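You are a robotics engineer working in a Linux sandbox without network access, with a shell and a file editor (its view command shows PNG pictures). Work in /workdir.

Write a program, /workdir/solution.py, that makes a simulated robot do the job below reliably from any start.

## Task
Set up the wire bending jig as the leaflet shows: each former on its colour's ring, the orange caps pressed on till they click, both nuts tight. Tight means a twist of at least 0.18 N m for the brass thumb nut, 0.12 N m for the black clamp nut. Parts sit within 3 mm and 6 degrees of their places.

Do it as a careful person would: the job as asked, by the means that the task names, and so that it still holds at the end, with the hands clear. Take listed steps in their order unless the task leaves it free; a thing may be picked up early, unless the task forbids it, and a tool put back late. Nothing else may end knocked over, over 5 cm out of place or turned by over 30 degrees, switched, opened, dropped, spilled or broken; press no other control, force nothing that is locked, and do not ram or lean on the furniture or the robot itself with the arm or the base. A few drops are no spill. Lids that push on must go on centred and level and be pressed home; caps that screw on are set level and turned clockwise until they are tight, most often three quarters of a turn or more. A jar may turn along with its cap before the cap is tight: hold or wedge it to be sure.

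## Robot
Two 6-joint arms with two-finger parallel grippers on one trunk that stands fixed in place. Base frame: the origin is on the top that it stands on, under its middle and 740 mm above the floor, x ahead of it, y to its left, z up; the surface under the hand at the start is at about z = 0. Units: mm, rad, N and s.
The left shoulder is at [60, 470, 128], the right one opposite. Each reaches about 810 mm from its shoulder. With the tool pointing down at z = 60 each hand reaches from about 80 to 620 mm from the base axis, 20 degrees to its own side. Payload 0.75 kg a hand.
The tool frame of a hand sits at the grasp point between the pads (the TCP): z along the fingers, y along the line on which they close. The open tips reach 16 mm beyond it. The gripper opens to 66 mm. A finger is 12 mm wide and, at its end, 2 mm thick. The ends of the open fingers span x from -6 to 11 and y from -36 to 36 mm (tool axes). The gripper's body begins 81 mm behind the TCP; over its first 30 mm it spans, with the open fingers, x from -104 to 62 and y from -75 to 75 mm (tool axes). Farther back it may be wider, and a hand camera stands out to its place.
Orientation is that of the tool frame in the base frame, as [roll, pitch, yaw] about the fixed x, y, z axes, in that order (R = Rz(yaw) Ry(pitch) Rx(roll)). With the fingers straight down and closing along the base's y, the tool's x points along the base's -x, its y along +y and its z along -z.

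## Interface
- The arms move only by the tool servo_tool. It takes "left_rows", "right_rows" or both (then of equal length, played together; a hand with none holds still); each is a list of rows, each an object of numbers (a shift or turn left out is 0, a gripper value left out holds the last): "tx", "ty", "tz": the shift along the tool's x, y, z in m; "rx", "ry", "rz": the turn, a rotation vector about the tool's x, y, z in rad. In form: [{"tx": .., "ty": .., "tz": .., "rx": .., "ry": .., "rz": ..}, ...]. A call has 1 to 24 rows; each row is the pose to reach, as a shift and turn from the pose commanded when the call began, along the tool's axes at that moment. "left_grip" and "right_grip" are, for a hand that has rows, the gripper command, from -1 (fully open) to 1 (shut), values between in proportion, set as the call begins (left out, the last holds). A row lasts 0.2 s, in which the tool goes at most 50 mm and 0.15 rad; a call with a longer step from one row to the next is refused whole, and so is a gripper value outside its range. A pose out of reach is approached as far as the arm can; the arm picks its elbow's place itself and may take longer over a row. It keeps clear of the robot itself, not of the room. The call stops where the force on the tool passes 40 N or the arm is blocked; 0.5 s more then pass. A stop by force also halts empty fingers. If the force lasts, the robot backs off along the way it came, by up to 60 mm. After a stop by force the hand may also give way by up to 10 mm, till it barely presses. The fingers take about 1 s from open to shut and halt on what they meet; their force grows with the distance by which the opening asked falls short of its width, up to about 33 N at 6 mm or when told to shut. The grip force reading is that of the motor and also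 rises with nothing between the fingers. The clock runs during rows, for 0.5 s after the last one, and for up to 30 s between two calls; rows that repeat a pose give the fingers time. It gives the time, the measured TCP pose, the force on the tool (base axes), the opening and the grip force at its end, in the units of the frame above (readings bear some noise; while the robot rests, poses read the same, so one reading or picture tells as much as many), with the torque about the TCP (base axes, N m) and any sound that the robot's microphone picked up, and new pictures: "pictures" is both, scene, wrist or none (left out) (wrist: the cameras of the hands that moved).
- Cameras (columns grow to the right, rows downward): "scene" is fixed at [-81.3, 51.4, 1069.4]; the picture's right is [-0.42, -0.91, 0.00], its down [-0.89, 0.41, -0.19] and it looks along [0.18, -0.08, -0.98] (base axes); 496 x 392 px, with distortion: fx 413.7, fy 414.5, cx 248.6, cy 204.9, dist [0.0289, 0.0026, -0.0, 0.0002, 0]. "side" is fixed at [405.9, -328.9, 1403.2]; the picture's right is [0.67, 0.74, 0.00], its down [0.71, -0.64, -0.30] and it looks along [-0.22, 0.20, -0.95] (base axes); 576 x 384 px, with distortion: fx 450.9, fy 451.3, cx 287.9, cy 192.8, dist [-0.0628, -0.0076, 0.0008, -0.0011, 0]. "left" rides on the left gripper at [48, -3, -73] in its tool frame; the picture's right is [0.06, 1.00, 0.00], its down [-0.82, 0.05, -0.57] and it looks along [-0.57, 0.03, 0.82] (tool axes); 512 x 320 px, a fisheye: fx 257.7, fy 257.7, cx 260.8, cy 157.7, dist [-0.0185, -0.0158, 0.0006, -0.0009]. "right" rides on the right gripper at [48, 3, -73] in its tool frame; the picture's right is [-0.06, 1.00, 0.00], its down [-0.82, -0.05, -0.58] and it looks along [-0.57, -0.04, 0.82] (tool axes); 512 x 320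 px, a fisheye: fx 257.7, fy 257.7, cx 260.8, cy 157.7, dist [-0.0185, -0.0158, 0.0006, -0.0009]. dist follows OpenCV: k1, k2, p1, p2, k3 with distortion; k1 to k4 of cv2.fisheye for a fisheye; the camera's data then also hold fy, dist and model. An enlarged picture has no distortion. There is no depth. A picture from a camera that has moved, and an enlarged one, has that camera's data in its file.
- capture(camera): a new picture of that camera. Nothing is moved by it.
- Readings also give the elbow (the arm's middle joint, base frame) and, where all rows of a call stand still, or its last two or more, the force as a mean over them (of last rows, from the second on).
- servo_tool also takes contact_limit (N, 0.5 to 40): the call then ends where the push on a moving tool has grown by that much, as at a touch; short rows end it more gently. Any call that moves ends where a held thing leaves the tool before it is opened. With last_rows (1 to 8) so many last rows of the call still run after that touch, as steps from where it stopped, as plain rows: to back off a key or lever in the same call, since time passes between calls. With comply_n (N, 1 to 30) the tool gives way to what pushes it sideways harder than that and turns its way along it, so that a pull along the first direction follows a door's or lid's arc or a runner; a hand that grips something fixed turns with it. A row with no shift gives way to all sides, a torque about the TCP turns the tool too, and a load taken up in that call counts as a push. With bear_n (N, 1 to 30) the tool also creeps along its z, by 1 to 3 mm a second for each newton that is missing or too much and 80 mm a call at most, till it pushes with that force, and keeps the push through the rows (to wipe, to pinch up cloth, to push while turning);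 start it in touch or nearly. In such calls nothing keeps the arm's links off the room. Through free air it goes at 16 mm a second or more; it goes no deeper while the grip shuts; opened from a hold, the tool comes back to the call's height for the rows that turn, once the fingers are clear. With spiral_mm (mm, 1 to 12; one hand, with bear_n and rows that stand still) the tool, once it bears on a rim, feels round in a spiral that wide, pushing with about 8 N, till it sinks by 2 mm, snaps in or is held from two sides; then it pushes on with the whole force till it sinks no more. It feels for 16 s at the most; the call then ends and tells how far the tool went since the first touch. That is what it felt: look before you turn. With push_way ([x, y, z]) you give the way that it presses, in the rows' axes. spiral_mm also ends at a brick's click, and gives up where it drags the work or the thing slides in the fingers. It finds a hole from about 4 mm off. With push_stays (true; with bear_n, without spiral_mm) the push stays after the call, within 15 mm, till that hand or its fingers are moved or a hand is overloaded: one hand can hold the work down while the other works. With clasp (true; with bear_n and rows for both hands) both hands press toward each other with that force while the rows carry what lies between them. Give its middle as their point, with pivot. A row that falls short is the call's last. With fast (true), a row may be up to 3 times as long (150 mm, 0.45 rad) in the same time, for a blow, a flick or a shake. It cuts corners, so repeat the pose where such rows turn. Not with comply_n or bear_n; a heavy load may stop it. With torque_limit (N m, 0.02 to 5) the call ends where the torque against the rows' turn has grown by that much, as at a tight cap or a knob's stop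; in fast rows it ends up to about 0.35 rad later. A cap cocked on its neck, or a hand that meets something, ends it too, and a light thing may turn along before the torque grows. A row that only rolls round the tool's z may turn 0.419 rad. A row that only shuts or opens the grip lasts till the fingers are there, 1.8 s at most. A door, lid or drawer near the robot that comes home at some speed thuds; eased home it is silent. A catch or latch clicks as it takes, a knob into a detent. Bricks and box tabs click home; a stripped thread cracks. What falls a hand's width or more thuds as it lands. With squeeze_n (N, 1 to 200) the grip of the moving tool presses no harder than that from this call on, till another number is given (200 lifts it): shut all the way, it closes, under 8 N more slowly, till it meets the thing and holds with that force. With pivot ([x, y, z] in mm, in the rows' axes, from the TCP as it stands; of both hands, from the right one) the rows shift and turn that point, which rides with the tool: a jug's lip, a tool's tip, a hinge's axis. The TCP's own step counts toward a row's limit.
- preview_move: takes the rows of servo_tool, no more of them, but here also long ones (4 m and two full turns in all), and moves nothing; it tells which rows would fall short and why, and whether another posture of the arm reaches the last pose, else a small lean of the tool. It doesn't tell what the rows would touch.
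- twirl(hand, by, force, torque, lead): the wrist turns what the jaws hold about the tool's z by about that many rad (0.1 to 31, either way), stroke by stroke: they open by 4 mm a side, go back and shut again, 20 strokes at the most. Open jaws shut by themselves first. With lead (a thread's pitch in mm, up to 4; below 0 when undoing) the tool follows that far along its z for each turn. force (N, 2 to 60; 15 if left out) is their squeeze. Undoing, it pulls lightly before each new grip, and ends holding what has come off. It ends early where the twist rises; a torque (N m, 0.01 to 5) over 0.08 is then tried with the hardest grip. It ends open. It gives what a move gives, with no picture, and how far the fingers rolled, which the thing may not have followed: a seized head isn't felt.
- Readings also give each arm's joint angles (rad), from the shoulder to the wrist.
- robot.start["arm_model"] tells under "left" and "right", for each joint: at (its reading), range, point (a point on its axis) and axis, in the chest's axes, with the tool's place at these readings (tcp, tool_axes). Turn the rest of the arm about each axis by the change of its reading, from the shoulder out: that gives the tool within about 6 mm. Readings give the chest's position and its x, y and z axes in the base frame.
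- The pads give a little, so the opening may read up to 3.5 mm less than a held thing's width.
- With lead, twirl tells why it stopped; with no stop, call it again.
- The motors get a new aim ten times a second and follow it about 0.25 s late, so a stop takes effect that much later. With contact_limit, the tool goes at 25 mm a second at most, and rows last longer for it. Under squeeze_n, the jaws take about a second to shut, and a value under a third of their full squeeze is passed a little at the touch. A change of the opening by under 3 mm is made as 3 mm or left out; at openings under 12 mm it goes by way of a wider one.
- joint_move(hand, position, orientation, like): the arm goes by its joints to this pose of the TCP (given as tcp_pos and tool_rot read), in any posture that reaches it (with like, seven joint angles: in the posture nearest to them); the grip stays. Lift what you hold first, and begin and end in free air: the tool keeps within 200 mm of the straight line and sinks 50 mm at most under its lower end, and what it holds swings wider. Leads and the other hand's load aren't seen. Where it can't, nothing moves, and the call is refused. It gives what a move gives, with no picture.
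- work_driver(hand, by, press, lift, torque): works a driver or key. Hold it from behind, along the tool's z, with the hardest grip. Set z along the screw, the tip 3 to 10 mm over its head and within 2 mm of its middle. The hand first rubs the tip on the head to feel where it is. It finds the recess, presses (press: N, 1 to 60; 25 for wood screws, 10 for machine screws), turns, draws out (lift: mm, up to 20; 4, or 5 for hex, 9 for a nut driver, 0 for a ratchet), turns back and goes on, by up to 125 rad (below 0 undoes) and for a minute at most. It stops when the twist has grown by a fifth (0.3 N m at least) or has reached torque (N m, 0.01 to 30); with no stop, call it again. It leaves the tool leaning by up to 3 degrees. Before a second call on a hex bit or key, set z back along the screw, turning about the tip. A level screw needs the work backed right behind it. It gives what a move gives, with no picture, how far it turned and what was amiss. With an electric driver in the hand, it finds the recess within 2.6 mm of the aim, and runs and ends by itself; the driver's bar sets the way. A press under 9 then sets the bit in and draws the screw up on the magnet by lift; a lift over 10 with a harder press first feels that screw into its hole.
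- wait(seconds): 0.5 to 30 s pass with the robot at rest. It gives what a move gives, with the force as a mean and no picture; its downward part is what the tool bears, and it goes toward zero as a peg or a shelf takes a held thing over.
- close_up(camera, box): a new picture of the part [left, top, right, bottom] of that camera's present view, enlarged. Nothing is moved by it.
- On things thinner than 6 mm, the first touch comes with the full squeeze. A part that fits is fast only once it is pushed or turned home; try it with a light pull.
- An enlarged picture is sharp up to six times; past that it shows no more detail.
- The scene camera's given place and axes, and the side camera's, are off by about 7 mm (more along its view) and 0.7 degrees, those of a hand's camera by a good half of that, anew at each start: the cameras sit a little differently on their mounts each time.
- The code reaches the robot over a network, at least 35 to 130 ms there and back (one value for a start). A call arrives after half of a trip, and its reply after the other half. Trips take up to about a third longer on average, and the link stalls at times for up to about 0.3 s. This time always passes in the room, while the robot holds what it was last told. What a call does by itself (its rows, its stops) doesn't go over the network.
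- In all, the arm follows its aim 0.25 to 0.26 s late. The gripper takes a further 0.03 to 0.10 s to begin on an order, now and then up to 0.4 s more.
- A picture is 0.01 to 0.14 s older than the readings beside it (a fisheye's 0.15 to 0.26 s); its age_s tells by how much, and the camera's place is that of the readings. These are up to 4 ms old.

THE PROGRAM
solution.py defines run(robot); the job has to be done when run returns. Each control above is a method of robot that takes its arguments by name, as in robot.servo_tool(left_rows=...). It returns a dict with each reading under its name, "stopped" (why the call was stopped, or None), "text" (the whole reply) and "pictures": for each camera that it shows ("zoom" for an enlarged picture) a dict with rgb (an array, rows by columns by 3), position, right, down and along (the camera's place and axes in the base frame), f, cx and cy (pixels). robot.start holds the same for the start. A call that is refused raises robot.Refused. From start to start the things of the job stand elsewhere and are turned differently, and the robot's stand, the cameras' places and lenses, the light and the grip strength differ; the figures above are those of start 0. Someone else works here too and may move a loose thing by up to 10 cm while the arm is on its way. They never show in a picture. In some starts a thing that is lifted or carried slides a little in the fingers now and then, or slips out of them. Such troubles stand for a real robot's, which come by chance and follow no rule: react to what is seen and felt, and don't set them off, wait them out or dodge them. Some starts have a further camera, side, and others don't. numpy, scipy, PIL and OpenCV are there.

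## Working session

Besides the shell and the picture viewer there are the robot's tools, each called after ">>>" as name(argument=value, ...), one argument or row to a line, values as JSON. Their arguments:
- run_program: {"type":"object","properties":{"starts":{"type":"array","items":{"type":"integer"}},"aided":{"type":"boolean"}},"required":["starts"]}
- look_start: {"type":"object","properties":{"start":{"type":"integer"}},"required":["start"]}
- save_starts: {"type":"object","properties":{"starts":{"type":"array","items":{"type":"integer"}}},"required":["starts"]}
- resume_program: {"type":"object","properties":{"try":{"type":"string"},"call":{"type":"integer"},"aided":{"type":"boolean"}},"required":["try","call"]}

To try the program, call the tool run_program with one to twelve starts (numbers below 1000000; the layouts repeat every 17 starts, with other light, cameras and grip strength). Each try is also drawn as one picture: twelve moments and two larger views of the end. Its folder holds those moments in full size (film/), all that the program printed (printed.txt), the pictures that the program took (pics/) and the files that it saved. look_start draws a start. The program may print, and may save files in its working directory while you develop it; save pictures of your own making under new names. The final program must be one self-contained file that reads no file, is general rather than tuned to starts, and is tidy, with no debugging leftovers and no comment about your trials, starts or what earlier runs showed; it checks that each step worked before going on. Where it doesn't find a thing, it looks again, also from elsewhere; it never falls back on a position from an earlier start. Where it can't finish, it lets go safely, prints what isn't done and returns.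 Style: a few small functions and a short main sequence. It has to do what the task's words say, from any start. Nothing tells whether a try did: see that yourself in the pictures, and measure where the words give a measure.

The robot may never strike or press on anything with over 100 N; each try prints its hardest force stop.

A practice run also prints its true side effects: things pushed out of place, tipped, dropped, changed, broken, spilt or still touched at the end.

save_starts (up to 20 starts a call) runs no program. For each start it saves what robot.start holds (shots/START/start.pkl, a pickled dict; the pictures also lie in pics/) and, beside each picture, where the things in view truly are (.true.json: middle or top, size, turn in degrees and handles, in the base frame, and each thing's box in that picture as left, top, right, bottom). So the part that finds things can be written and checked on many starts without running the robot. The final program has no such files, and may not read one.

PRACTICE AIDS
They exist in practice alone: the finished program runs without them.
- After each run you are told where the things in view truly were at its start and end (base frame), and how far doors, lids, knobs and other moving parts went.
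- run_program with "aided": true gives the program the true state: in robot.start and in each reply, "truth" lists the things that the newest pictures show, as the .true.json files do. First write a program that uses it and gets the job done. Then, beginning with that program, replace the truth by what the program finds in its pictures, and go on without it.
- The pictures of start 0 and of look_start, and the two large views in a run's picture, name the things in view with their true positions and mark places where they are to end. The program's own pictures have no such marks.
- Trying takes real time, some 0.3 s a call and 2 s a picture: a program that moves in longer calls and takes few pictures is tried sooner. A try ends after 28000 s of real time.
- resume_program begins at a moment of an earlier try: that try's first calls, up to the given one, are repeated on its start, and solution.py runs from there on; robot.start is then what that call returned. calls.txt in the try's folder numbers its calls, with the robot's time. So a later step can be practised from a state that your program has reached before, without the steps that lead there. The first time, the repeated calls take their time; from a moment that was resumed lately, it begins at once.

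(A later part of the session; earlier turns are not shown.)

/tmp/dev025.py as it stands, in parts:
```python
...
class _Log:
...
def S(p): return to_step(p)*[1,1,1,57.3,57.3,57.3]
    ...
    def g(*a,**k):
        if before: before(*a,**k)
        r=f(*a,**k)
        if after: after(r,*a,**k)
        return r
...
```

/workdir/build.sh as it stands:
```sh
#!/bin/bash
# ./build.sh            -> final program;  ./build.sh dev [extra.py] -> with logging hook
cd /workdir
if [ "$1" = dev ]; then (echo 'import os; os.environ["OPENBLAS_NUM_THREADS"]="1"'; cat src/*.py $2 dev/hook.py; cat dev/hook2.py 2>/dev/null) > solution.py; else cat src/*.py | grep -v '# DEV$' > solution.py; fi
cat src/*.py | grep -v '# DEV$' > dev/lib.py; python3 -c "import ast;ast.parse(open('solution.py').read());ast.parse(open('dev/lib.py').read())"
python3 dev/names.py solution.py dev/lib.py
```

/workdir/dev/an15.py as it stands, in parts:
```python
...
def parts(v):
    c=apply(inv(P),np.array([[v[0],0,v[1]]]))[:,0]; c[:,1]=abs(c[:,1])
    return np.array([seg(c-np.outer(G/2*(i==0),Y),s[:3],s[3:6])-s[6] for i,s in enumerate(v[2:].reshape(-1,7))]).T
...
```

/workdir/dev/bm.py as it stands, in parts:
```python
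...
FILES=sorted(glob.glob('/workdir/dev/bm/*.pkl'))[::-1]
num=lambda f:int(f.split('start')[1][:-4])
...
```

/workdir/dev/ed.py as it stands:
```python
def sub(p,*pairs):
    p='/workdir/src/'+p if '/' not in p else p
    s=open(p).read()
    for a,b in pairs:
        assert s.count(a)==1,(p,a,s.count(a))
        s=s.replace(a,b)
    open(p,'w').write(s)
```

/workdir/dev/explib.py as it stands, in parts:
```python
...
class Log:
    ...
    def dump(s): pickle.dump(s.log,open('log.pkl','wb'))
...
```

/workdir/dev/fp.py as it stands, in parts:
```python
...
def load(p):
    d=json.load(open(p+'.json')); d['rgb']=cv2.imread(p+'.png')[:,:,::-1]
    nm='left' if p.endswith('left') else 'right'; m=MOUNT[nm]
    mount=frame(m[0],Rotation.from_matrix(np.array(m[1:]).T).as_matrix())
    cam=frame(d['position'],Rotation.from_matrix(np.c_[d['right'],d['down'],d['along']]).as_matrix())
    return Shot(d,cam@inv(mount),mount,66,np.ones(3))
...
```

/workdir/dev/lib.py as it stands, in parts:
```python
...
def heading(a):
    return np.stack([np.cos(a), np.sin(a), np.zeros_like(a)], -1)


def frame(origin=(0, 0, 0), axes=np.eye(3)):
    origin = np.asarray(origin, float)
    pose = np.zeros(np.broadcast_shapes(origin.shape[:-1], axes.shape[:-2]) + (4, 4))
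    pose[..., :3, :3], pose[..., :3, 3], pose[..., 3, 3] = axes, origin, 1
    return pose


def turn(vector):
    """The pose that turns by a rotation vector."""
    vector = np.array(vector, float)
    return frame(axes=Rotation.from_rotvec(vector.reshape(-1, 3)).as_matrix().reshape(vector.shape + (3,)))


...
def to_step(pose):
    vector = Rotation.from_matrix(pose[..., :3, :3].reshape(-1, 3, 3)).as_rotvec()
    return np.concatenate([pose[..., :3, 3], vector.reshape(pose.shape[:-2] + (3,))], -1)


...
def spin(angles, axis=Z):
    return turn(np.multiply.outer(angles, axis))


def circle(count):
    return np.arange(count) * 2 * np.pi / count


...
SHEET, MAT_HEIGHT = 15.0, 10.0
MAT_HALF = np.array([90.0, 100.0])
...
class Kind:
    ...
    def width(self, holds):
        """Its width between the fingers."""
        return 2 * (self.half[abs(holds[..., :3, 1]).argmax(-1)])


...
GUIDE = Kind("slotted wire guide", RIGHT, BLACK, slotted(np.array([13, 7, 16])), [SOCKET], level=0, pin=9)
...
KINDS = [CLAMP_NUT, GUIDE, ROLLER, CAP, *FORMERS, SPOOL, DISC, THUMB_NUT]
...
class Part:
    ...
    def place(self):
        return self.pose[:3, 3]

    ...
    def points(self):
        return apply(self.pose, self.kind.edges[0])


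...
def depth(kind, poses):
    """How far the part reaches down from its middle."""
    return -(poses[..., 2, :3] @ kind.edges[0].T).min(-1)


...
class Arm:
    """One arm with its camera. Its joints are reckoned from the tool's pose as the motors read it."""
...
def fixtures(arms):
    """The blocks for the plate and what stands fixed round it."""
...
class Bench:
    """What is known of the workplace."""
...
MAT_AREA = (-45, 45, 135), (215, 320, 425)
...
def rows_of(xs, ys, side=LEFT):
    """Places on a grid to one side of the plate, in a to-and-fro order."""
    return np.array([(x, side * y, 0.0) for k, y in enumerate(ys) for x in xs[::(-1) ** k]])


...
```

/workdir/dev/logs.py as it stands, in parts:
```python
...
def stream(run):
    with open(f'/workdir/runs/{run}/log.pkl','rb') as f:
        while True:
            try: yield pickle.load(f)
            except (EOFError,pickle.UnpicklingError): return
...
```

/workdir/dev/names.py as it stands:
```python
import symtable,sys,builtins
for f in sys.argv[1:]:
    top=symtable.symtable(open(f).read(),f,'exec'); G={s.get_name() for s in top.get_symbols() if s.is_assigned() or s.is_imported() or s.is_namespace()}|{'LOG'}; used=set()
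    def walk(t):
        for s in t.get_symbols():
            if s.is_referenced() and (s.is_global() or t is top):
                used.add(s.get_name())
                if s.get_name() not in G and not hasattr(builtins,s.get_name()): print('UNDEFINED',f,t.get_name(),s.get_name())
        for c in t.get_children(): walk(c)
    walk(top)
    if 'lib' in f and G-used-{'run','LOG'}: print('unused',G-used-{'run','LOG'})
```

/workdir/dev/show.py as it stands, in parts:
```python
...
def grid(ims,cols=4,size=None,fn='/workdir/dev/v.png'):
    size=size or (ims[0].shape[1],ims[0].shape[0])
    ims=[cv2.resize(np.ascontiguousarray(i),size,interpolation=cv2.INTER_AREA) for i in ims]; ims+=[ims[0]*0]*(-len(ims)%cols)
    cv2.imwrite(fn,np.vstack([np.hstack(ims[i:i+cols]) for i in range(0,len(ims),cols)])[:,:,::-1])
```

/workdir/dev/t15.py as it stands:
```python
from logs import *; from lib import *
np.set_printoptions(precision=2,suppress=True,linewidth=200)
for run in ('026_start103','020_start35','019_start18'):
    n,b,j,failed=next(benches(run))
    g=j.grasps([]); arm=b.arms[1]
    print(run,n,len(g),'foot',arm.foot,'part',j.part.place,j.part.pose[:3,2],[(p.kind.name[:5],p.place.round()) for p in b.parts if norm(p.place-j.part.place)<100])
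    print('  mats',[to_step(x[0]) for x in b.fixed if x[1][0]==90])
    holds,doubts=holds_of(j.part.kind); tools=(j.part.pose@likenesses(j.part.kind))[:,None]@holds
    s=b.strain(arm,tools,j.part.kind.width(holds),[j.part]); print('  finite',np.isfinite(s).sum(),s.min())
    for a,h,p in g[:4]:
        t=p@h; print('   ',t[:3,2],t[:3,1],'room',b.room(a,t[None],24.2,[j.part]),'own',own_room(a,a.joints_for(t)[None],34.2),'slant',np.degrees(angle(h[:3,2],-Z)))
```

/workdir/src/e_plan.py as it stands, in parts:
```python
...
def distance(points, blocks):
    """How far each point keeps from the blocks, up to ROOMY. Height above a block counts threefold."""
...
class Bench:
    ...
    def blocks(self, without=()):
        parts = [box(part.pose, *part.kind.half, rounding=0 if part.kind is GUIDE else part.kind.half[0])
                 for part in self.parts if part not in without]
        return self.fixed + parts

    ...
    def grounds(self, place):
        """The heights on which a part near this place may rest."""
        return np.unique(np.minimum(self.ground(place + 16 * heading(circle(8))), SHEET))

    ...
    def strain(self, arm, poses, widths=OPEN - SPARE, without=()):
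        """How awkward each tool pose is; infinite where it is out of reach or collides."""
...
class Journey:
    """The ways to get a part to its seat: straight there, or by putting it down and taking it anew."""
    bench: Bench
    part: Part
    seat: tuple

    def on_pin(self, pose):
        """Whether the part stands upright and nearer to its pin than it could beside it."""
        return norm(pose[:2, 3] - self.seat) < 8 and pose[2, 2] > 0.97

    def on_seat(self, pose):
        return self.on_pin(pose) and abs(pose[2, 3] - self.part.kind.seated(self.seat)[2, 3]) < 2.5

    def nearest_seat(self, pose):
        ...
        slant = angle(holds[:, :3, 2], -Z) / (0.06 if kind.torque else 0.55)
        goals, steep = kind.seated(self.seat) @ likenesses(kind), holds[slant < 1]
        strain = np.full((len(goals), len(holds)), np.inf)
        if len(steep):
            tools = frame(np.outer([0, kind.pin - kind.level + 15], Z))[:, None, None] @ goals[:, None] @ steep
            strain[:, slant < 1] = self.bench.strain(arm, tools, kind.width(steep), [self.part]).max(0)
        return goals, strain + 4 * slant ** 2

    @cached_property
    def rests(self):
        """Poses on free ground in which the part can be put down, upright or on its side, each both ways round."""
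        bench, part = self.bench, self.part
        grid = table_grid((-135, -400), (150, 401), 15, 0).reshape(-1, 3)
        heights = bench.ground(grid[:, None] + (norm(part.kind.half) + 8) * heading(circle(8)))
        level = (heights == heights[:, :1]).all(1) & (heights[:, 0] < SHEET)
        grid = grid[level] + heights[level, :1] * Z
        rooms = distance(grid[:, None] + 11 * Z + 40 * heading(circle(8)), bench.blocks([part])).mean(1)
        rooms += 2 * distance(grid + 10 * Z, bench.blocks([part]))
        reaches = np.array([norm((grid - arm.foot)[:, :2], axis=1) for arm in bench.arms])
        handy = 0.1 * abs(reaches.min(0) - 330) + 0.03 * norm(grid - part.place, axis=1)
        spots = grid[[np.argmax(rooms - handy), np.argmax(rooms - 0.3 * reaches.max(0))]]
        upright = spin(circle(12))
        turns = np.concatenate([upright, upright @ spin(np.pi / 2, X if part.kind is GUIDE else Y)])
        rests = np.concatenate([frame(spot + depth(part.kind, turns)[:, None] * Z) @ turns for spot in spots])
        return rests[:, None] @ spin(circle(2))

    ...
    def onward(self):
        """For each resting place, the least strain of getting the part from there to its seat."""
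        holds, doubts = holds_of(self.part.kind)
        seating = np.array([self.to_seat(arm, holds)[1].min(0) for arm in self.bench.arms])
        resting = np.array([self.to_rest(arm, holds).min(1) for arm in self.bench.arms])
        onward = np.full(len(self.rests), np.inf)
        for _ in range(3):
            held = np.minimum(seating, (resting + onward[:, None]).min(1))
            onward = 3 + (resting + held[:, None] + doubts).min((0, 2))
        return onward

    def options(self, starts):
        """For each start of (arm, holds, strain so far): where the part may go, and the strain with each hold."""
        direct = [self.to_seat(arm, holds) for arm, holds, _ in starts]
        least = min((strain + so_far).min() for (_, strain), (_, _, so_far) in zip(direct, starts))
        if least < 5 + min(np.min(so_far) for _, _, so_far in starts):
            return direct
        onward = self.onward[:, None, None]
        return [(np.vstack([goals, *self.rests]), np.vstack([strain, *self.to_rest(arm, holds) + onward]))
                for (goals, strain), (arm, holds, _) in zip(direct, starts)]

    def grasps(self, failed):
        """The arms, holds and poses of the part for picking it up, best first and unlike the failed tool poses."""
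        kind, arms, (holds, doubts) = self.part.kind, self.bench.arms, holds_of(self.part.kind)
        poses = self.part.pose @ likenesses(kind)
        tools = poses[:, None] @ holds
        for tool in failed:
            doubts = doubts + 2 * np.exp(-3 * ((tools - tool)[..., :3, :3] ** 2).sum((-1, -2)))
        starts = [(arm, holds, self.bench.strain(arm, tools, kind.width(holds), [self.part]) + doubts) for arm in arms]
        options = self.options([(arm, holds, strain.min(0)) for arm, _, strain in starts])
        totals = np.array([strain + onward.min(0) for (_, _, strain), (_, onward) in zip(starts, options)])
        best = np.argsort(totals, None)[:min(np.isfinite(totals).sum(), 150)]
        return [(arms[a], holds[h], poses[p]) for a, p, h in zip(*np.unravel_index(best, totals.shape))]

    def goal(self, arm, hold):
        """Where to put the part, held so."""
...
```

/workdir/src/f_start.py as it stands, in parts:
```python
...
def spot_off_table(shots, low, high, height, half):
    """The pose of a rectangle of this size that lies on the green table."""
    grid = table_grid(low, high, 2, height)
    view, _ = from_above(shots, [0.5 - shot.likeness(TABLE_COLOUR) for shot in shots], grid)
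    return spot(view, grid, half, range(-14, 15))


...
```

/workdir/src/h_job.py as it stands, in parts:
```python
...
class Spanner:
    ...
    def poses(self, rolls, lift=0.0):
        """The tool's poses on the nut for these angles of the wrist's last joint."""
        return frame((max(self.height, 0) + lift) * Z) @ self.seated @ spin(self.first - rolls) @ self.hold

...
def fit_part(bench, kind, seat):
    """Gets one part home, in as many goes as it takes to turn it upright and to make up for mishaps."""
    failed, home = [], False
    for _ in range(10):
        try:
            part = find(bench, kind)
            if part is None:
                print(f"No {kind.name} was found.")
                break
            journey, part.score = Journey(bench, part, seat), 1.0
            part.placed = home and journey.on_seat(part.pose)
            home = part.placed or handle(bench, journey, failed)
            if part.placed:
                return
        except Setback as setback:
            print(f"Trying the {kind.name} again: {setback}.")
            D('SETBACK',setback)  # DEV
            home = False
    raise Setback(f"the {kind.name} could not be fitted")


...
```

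View /workdir/dev/v.png

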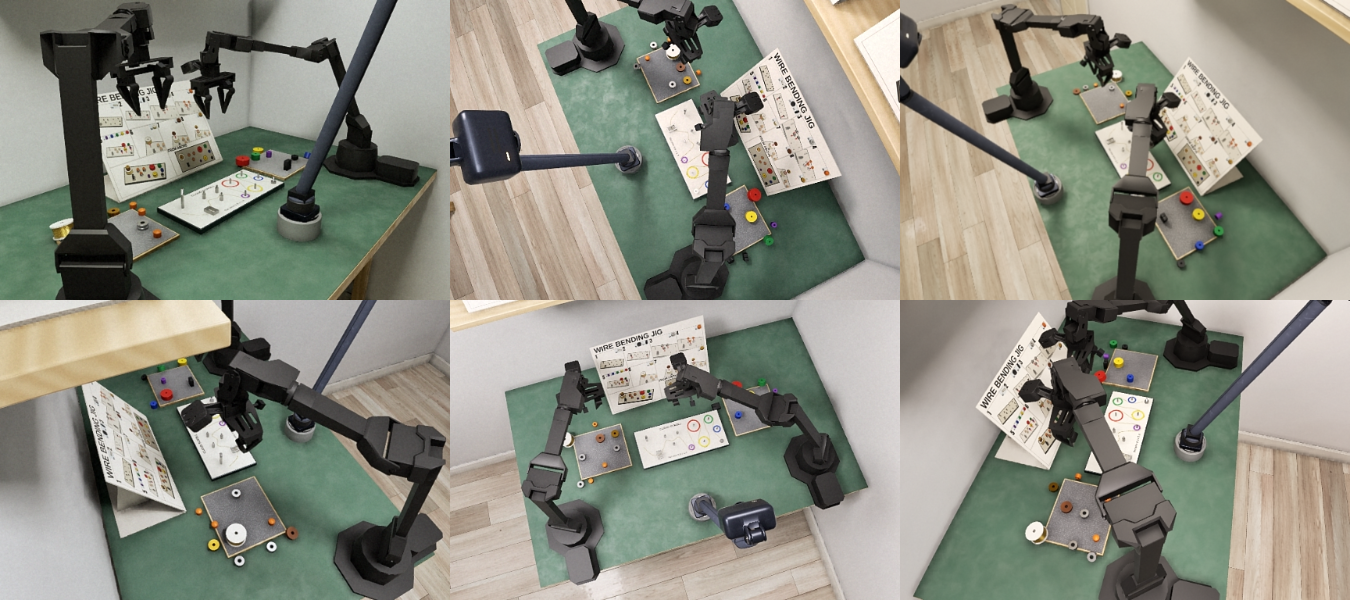

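```bash
cd /workdir/dev; cat > mkpl.py <<'E'
from logs import *; from lib import *
import glob,pickle
out={}
for r in sorted(glob.glob('/workdir/runs/02[0-46]_*')+glob.glob('/workdir/runs/01[89]_*')):
    run=r.split('/')[-1]; L=int(run.split('start')[1])%17; last=None
    for kind,n,tag,d in stream(run):
        if kind!='bench': continue
        p=d['parts'][d['index']]
        key=(L,p[0],tuple((p[1][:2,3]/25).round()),round(float(p[1][2,2])*3))
        if (p[0],d['seat'])!=last or p[1][2,2]<.9: out[key]=(run,n,d)
        last=(p[0],d['seat'])
pickle.dump(out,open('plans.pkl','wb')); print(len(out),sum(k[3]<3 for k in out),sorted({k[0] for k in out}))
E
time python3 mkpl.py
cat > pl.py <<'E'
import pickle,sys,time,importlib,numpy as np
lib=importlib.import_module(sys.argv[1] if len(sys.argv)>1 else 'lib'); globals().update({k:v for k,v in vars(lib).items() if not k.startswith('__')})
np.set_printoptions(precision=1,suppress=True,linewidth=220)
KN={k.name:k for k in KINDS}
P=pickle.load(open('/workdir/dev/plans.pkl','rb'))
def mk(d):
    arms=[]
    for x in d['arms']: a=Arm.__new__(Arm); a.__dict__=dict(x); arms.append(a)
    extra=[x for x in d['fixed'] if tuple(x[1][:2]) in((90,100),(100,215),(100,212))]+list(d.get('mats',{}).values())
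    b=Bench(arms,fixtures(arms)+extra,[Part(KN[p[0]],p[1].copy(),*p[2:]) for p in d['parts']])
    return b,b.parts[d['index']],d['seat']
E
cp lib.py libold.py
python3 - <<'E'
import sys; sys.argv=['x']
from pl import *
print([(k[0],k[1][:8],k[3]) for k in P if k[3]<3])
E
```

```text
346 75 [0, 1, 2, 3, 4, 5, 6, 7, 8, 9, 10, 11, 12, 13, 14, 15, 16]
[(1, 'black cl', 2), (1, 'steel ro', 1), (1, 'steel ro', 1), (1, 'orange a', 0), (11, 'slotted ', 0), (11, 'slotted ', 0), (11, 'orange a', 0), (11, 'orange a', 0), (4, 'slotted ', 0), (4, 'slotted ', 0), (4, 'orange a', -3), (4, 'orange a', 0), (5, 'orange a', 0), (5, 'purple f', 0), (7, 'brass th', 2), (9, 'slotted ', 0), (9, 'slotted ', 0), (9, 'orange a', 0), (9, 'purple f', 0), (9, 'purple f', 0), (12, 'orange a', -3), (12, 'orange a', 0), (13, 'orange a', -3), (13, 'orange a', 0), (15, 'black cl', 2), (15, 'brass th', 2), (16, 'orange a', -3), (16, 'orange a', 0), (16, 'orange a', -3), (16, 'orange a', 0), (8, 'slotted ', 0), (2, 'purple f', 0), (2, 'purple f', 0), (2, 'red form', 0), (2, 'red form', 0), (8, 'slotted ', 0), (8, 'slotted ', 0), (11, 'orange a', 0), (11, 'orange a', -3), (11, 'orange a', 0), (11, 'blue for', 0), (11, 'blue for', 0), (0, 'purple f', 0), (0, 'purple f', 0), (0, 'red form', 0), (1, 'steel ro', 0), (1, 'steel ro', 0), (10, 'steel ro', 0), (10, 'steel ro', 0), (13, 'steel ro', 0), (13, 'steel ro', 0), (13, 'steel ro', 1), (16, 'steel ro', 0), (16, 'steel ro', 0), (4, 'steel ro', 0), (4, 'steel ro', 0), (7, 'steel ro', 0), (10, 'purple f', 0), (10, 'brass th', 0), (13, 'steel ro', 0), (13, 'steel ro', 0), (13, 'steel ro', 0), (13, 'steel ro', 0), (13, 'orange a', 0), (13, 'orange a', 0), (13, 'yellow f', 0), (14, 'yellow f', 0), (14, 'red form', 0), (14, 'brown br', 0), (14, 'brown br', 0), (3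, 'black cl', 0), (7, 'slotted ', 0), (7, 'slotted ', 0), (7, 'orange a', -3), (7, 'brass th', 2)]
real	0m7.060s
user	0m4.418s
sys	0m2.158s
```

```bash
cd /workdir/dev; python3 - <<'E'
from ed import sub
sub('e_plan.py',
('''    """The ways to get a part to its seat: straight there, or by putting it down and taking it anew."""
    bench: Bench
    part: Part
    seat: tuple
''','''    """The ways to get a part to its seat: straight there, or by putting it down and taking it anew, at a toll."""
    bench: Bench
    part: Part
    seat: tuple
    toll: float = 3.0
'''),
('''    @cached_property
    def rests(self):
        """Poses on free ground in which the part can be put down, upright or on its side, each both ways round."""
        bench, part = self.bench, self.part
''','''    def spots(self):
        """Places on free ground with room for the hand: two that are handy for one arm, and one for both."""
        bench, part, spots = self.bench, self.part, []
'''),
('''        rooms = distance(grid[:, None] + 11 * Z + 40 * heading(circle(8)), bench.blocks([part])).mean(1)
        rooms += 2 * distance(grid + 10 * Z, bench.blocks([part]))
''','''        rooms = sum(weight * distance(grid[:, None] + up * Z + out * heading(circle(8)), bench.blocks([part])).mean(1)
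                    for weight, out, up in ((2, 0, 10), (1, 40, 11), (2, 130, 100)))
'''),
('''        spots = grid[[np.argmax(rooms - handy), np.argmax(rooms - 0.3 * reaches.max(0))]]
        upright = spin(circle(12))
        turns = np.concatenate([upright, upright @ spin(np.pi / 2, X if part.kind is GUIDE else Y)])
        rests = np.concatenate([frame(spot + depth(part.kind, turns)[:, None] * Z) @ turns for spot in spots])
''','''        for bother in (handy, 0.3 * reaches.max(0), handy):
            spots.append(grid[np.argmax(rooms - bother)])
            rooms -= 50 * (norm(grid - spots[-1], axis=1) < 80)
        return spots

    @cached_property
    def rests(self):
        """Poses in which the part can be put down, upright or on its side, each both ways round."""
        kind, upright = self.part.kind, spin(circle(12))
        turns = np.concatenate([upright, upright @ spin(np.pi / 2, X if kind is GUIDE else Y)])
        rests = np.concatenate([frame(spot + depth(kind, turns)[:, None] * Z) @ turns for spot in self.spots()])
'''),
('onward = 3 + (resting','onward = self.toll + (resting'),
('if least < 5 + min(','if least < self.toll + 2 + min('),
('''        tools = poses[:, None] @ holds
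''','''        sunk = min(self.bench.grounds(self.part.place)) - self.part.points[:, 2].min()
        tools = frame(np.clip(sunk, 0, 4) * Z) @ poses[:, None] @ holds
'''))
sub('h_job.py',
('''    failed, home = [], False
''','''    failed, home, toll = [], False, Journey.toll
'''),
('Journey(bench, part, seat), 1.0','Journey(bench, part, seat, toll), 1.0'),
('''            if part.placed:
                return
''','''            if part.placed:
                return
            toll *= 1.4
'''))
E
cd ..; ./build.sh dev; cd dev; cat > pl2.py <<'E'
from pl import *
import os
new=hasattr(Journey,'toll')
rng=np.random.default_rng(1); keys=[k for k in P if k[3]<3]; sl=slice(*eval(sys.argv[2])) if len(sys.argv)>2 else slice(None)
for key in keys[sl]:
    run,n,d=P[key]; b,part,seat=mk(d); toll=3; log=[]; t0=time.time(); rng=np.random.default_rng(n)
    if abs(part.place[0]+135)<20 and abs(part.place[1])<160: continue
    for go in range(7):
        j=Journey(b,part,seat,*([toll]*new)); g=j.grasps([])
        if not g: log.append('NOWAY'); break
        arm,hold,pose=g[0]; part.pose=pose; goal=j.goal(arm,hold); w=part.kind.width(hold)
        lift=frame((min(b.grounds(part.place))-part.points[:,2].min())*(go>0)*Z)
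        s=b.strain(arm,np.array([lift@pose@hold,goal@hold]),w,[part])
        log.append(f"{arm.name[0]}{s[0]:.1f}/{s[1]:.1f}"+('' if j.on_pin(goal) else f"({goal[0,3]:.0f},{goal[1,3]:.0f})"+'-^'[int(goal[2,2]>.9)]))
        if j.on_pin(goal): break
        part.pose=frame(goal[:3,3]+rng.normal(0,1.2,3)-Z)@turn(rng.normal(0,1,3)*[.02,.02,.06]*([1,1,1] if goal[2,2]<.9 else Z))@frame(axes=goal[:3,:3]); toll*=1.4
    else: log.append('LOOP')
    print(key[0],key[1][:6],key[3],part.place[:2].round().astype(int),*log,f'{time.time()-t0:.0f}s',flush=True)
E
export OPENBLAS_NUM_THREADS=1; (timeout 3000 python3 pl2.py lib 0,None,2 > pla.txt 2>&1 &) ; (timeout 3000 python3 pl2.py lib 1,None,2 > plb.txt 2>&1 &); sleep 570; cat pla.txt plb.txt
```

```text
1 black  2 [  60 -233] r7.8/0.4(60,-235)^ r0.3/0.4 11s
1 steel  1 [ -63 -163] NOWAY 12s
11 slotte 0 [  74 -337] r3.5/1.4(0,-250)- r1.3/1.3(75,-340)^ r0.2/1.0 40s
11 orange 0 [ 60 245] l2.6/0.4(105,380)- l2.5/1.0(60,245)^ l0.4/0.6 28s
4 slotte 0 [  15 -324] r0.8/0.3(15,-325)- r1.7/1.4(15,-325)^ r0.2/0.7 46s
4 orange -3 [ 14 246] l1.3/1.5(15,245)- l1.0/1.7(15,245)^ l0.4/0.7 24s
5 orange 0 [ 59 244] l1.9/1.5(60,245)^ l0.4/0.6 13s
7 brass  2 [ 57 333] l0.7/0.9(60,335)^ l0.2/0.3 8s
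9 purple 0 [ 105 -293] r0.4/0.3(105,-295)- r1.0/1.8(105,-295)^ r0.4/0.4 18s
12 orange -3 [ 28 365] l1.3/1.5(30,365)- l1.4/1.1(30,365)^ l0.4/0.6 26s
13 orange -3 [ 14 349] l1.5/1.0(-60,290)- l1.6/1.1(15,350)^ l0.7/2.2 26s
15 black  2 [  21 -419] r2.3/0.3 1s
16 orange -3 [ 31 363] l1.3/1.5(30,350)- l0.9/1.7(30,365)^ l0.4/0.8 26s
16 orange -3 [ -1 288] l1.3/1.5(0,290)- l1.5/1.1(0,290)^ l0.4/0.6 29s
8 slotte 0 [  43 -236] r0.3/0.3(45,-235)- r1.9/1.3(45,-235)^ r0.2/0.9 36s
2 purple 0 [   0 -281] r1.6/1.1(0,-280)^ r0.4/0.4 16s
2 red fo 0 [  -1 -280] r1.3/1.0(0,-280)^ r0.4/0.3 12s
8 slotte 0 [  47 -236] r1.5/1.3(45,-235)^ r0.2/0.9 18s
11 orange -3 [ 30 245] l2.8/1.6(30,245)- l1.0/1.7(30,245)^ l0.5/0.6 25s
11 blue f 0 [  90 -326] r1.3/0.2(90,-325)- r1.4/1.0(90,-325)^ r0.4/0.3 24s
0 purple 0 [  30 -250] r5.7/0.2(30,-250)- r2.0/1.0(30,-250)^ r0.4/0.4 25s
0 red fo 0 [  75 -264] r1.6/1.5(75,-265)^ r0.4/0.3 14s
1 steel  0 [ -1 247] l1.0/1.5(0,245)^ l0.4/0.4 14s
10 steel  0 [-136  111] l1.8/1.0(-135,110)^ r0.4/0.4 13s
13 steel  0 [ 45 379] l1.4/1.0(45,380)^ l0.7/0.7 13s
16 steel  0 [-15 261] l1.0/1.5(-15,260)^ l0.4/0.3 16s
4 steel  0 [ 75 350] l1.7/1.6(75,350)^ l0.4/0.4 15s
7 steel  0 [120 109] l1.5/1.4(120,110)^ r0.6/0.3 15s
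1 steel  1 [ -44 -170] r2.7/0.4 3s
1 orange 0 [108 380] l1.2/1.6(105,380)^ l0.4/0.6 15s
11 slotte 0 [  74 -341] r1.7/1.3(75,-340)^ r0.2/1.0 21s
4 orange 0 [ 16 244] l1.4/1.1(15,245)^ l0.4/0.7 17s
5 purple 0 [  89 -385] r1.0/1.6(90,-385)^ r0.4/0.4 14s
9 slotte 0 [  45 -323] r0.8/0.5(45,-325)- r1.4/1.3(45,-325)^ r0.3/0.3 37s
9 orange 0 [ 75 260] l1.2/1.5(75,260)^ l0.4/0.8 15s
9 purple 0 [121  92] r1.1/2.0(120,95)^ r0.6/0.4 14s
12 orange 0 [ 31 365] l1.5/1.1(30,365)^ l0.4/0.6 13s
13 orange 0 [-13 273] l1.4/1.6(-15,275)^ l0.7/2.2 13s
15 brass  2 [ 45 380] l0.7/0.6(45,380)^ l0.2/0.3 10s
16 orange 0 [  0 275] l1.2/1.6(0,275)^ l0.4/0.8 13s
16 orange 0 [ 31 366] l1.1/1.7(30,365)^ l0.4/0.6 13s
2 purple 0 [  33 -354] r8.9/1.7(30,-355)^ r0.4/0.4 15s
2 red fo 0 [  -2 -264] r0.4/0.2(45,-355)- r1.4/1.0(0,-265)^ r0.4/0.3 24s
8 slotte 0 [  45 -235] r0.3/0.3(45,-235)- r1.6/1.3(45,-235)^ r0.2/0.9 37s
11 orange 0 [ 31 245] l3.4/0.4(30,245)- l1.6/1.1(30,245)^ l0.5/0.6 23s
11 orange 0 [ 31 245] l1.4/1.1(30,245)^ l0.5/0.6 16s
0 purple 0 [  31 -250] r3.3/1.1(30,-250)^ r0.4/0.4 16s
1 steel  0 [  0 245] l1.9/1.6(0,245)^ l0.4/0.5 12s
10 steel  0 [-135  111] l1.4/1.0(-135,110)^ r0.4/0.3 12s
13 steel  0 [-16 274] l1.0/1.5(-15,275)^ l0.7/1.9 12s
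13 steel  1 [  91 -265] r5.1/0.6(105,-355)- r0.8/1.5(90,-265)^ r0.4/0.3 24s
16 steel  0 [-15 260] l1.5/1.0(-15,260)^ l0.4/0.5 11s
4 steel  0 [ 15 245] l1.0/2.0(15,245)^ l0.4/0.3 14s
10 purple 0 [  14 -235] r1.7/1.6(15,-235)^ r0.4/0.4 11s
13 steel  0 [-13 322] l2.6/1.6(-15,320)^ l0.4/1.1 16s
13 steel  0 [-13 321] r1.9/2.3(-15,320)^ l0.4/0.8 14s
13 orange 0 [-92 274] l0.8/0.3(-15,320)- l2.3/1.0(-90,275)^ l0.7/2.2 26s
13 yellow 0 [  75 -249] r1.2/1.5(75,-250)^ r0.4/0.3 14s
14 red fo 0 [  61 -266] r1.5/1.0(60,-265)^ r0.4/0.3 14s
14 brown  0 [ 90 319] l1.3/1.0(90,320)^ l0.4/0.4 12s
7 slotte 0 [ 45 320] r2.6/2.3(45,320)^ l0.2/0.9 21s
7 orange -3 [ 30 214] r8.4/2.2(-75,320)- l4.6/1.1(30,215)^ l0.4/0.8 28s
```

```bash
cd /workdir/dev; export OPENBLAS_NUM_THREADS=1; cat > pl3.py <<'E'
from pl import *
bad=[];S=[]
for key in [k for k in P if k[3]==3]:
    run,n,d=P[key]; b,part,seat=mk(d)
    j=Journey(b,part,seat); g=j.grasps([])
    if not g: print('NOWAY',key,run,n); continue
    arm,hold,pose=g[0]; part.pose=pose; goal=j.goal(arm,hold); s=b.strain(arm,np.array([pose@hold,goal@hold]),part.kind.width(hold),[part]); S.append(s)
    if not j.on_pin(goal) or s.max()>3: print(key[0],key[1][:8],part.place.round(),arm.name,s,'' if j.on_pin(goal) else goal[:3,3],run,flush=True)
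print(len(S),np.percentile(S,[50,90,100],axis=0).T)
E
(timeout 550 python3 pl3.py > pl3.txt 2>&1 &); python3 t15.py | cut -c1-200; cat bm.py | head -40; sleep 200; cat pl3.txt
```

```text
026_start103 104 150 foot [-172.23 -412.04  126.09] part [ -46.47 -418.51   11.13] [ 0.06 -0.78  0.62] [('slott', array([   3., -428.,   15.])), ('black', array([ -46., -419.,   11.]))]
  mats [array([  35.  , -309.  ,    0.  ,    0.  ,    0.  ,    0.05]), array([ 39., 311.,   0.,   0.,   0.,   0.])]
  finite 192 9.028897734417582
    [-0.48  0.5  -0.72] [-0.51  0.51  0.7 ] room [-0.66] own [0.83] slant 29.99999999999998
    [-0.48  0.5  -0.72] [ 0.51 -0.51 -0.7 ] room [-0.52] own [3.09] slant 29.99999999999998
    [-0.35  0.62 -0.71] [ 0.51 -0.51 -0.7 ] room [-1.34] own [1.04] slant 19.999999999999993
    [-0.31  0.59 -0.75] [ 0.65 -0.44 -0.62] room [1.79] own [-3.46] slant 19.999999999999993
020_start35 68 150 foot [-172.46 -412.16  126.07] part [ -46.47 -418.54   11.38] [ 0.08 -0.78  0.61] [('slott', array([   7., -428.,   15.])), ('black', array([ -46., -419.,   11.]))]
  mats [array([  33.  , -309.  ,    0.  ,    0.  ,    0.  ,    0.05])]
  finite 236 7.390216377128658
    [-0.49  0.49 -0.73] [-0.55  0.48  0.69] room [0.03] own [0.76] slant 29.99999999999998
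    [-0.36  0.6  -0.71] [ 0.55 -0.48 -0.69] room [-0.31] own [0.93] slant 19.999999999999993
    [-0.32  0.58 -0.75] [ 0.68 -0.41 -0.61] room [3.05] own [-3.37] slant 19.999999999999993
    [-0.43  0.45 -0.78] [-0.68  0.41  0.61] room [1.81] own [-2.43] slant 29.99999999999998
019_start18 68 150 foot [-172.64 -411.72  125.9 ] part [ -46.27 -418.27   11.54] [ 0.07 -0.79  0.61] [('slott', array([   6., -429.,   15.])), ('black', array([ -46., -418.,   12.]))]
  mats [array([  33.  , -309.  ,    0.  ,    0.  ,    0.  ,    0.05])]
  finite 218 7.429809234700655
    [-0.49  0.5  -0.71] [-0.52  0.49  0.7 ] room [0.05] own [1.25] slant 29.99999999999998
    [-0.36  0.62 -0.7 ] [ 0.52 -0.49 -0.7 ] room [-0.48] own [1.66] slant 19.999999999999993
    [-0.33  0.59 -0.74] [ 0.66 -0.42 -0.62] room [2.71] own [-2.68] slant 19.999999999999993
    [-0.49  0.5  -0.71] [ 0.52 -0.49 -0.7 ] room [0.33] own [3.43] slant 29.99999999999998
import glob,sys,os
os.environ['OPENBLAS_NUM_THREADS']='1'
from logs import *; from lib import *; import lib
from types import SimpleNamespace as NS
cv2.setNumThreads(1)
np.set_printoptions(precision=2,suppress=True,linewidth=200)
FILES=sorted(glob.glob('/workdir/dev/bm/*.pkl'))[::-1]
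num=lambda f:int(f.split('start')[1][:-4])
def nuts():
    if os.path.exists('/workdir/dev/nuts.pkl'): return pickle.load(open('/workdir/dev/nuts.pkl','rb'))
    N={}
    for f in FILES:
        l=[d for d,_ in pickle.load(open(f,'rb'))[2] if d[2]==CLAMP_NUT.name and d[5][1]>.3]
        if l: N.setdefault(num(f)%17,l[0][5][0])
    pickle.dump(N,open('/workdir/dev/nuts.pkl','wb')); return N
def truth(d,C,n):
    return [(t['name'],t['centre']-C,t.get('tilt',0)) for t in d['truth'] if t['name'] in KN]+[(CLAMP_NUT.name,NUT[n%17][:3,3],np.degrees(angle(NUT[n%17][:3,2],Z)))]
NUT=nuts()
def bench_of(st,sv,cal):
    C=centre(st); arms=[NS(foot=np.array([60,s*470,128.])-C) for s in(1,-1)]
    b=Bench(arms,fixtures(arms))
    foot=spot_off_table([mk(d) for d in cal],(110,-320),(290,320),0,(10,210))
    b.fixed.append((foot@frame(-10*X)@turn(.5*Y)@frame([100,0,150]),np.array([100,215,160]),0)); b.L=foot
    for a,l in sv.items():
        s=1 if a=='left' else -1; pl=rows_of((-45,45,135),s*np.array([215,320,425])); lo,hi=pl.min(0)[:2]-100,pl.max(0)[:2]+100
        b.fixed.append(box(spot_off_table([mk(d) for d in l],lo+80,hi-80,MAT_HEIGHT,MAT_HALF),*MAT_HALF,MAT_HEIGHT))
    return b
def jobs():
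    done=set(); J=[]
    for f in FILES:
        for a in pickle.load(open(f,'rb'))[1]:
            if (num(f),a) not in done: done.add((num(f),a)); J.append((f,a))
    return J
def one(job):
    f,a=job; st,sv,L,cal=pickle.load(open(f,'rb')); C=centre(st); b=bench_of(st,sv,cal); s=1 if a=='left' else -1
    pl=rows_of((-45,45,135),s*np.array([215,320,425])); lo,hi=pl.min(0)[:2]-100,pl.max(0)[:2]+100
    kinds=[k for k in KINDS if k.side==s and (len(sys.argv)<2 or any(w in k.name for w in sys.argv[1].split(',')))]
    if not kinds: return []
    seen=sightings(b,[mk(d) for d in sv[a]],lo,hi,kinds); T=truth({'truth':st['truth']},C,num(f))+truth(sv[a][4],C,num(f))[:-1]; out=[]
    same=lambda p,nm:p.kind.name==nm or p.kind.colour==KN[nm].colour
1 steel ro [-74. 452.   7.] left [3.3 0.5]  019_start18
0 steel ro [-62. 398.   7.] left [3.8 0.9]  020_start34
4 steel ro [-65. 418.   4.] left [inf 0.5]  023_start4
```

```bash
cd /workdir/dev; export OPENBLAS_NUM_THREADS=1; cat > t17.py <<'E'
from bm import *; import libold
import collections
R=collections.defaultdict(list); done=set()
for f in FILES:
    if num(f) in done: continue
    done.add(num(f))
    st,sv,L,cal=pickle.load(open(f,'rb'))
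    cs=[mk(d) for d in cal]
    R[num(f)%17,'foot'].append([to_step(m.spot_off_table(cs,(110,-320),(290,320),0,(10,210)))[[0,1,5]]*[1,1,57.3] for m in(libold,lib)])
    for a,l in sv.items():
        s=1 if a=='left' else -1; pl=rows_of(*MAT_AREA,s); sh=[mk(d) for d in l]
        R[num(f)%17,a].append([to_step(m.spot_off_table(sh,pl.min(0)[:2]-20,pl.max(0)[:2]+20,MAT_HEIGHT,MAT_HALF))[[0,1,5]]*[1,1,57.3] for m in(libold,lib)])
n=0
for k,v in sorted(R.items()):
    v=np.array(v); n+=len(v); med=np.median(v[:,0],0); e=abs(v-med).max(0)
    if (e>[4.1,6.1,2.1]).any(): print(k,len(v),med,'old',e[0],'new',e[1])
print(n)
E
timeout 570 python3 t17.py; cat pl3.txt
```

```text
(5, 'foot') 2 [198.  -3.   0.] old [ 0. 17.  0.] new [ 0. 17.  0.]
61
1 steel ro [-74. 452.   7.] left [3.3 0.5]  019_start18
0 steel ro [-62. 398.   7.] left [3.8 0.9]  020_start34
4 steel ro [-65. 418.   4.] left [inf 0.5]  023_start4
```

```bash
cd /workdir; ./build.sh dev
cat dev/pl3.txt | tail -2
```

```text
0 steel ro [-62. 398.   7.] left [3.8 0.9]  020_start34
4 steel ro [-65. 418.   4.] left [inf 0.5]  023_start4
```

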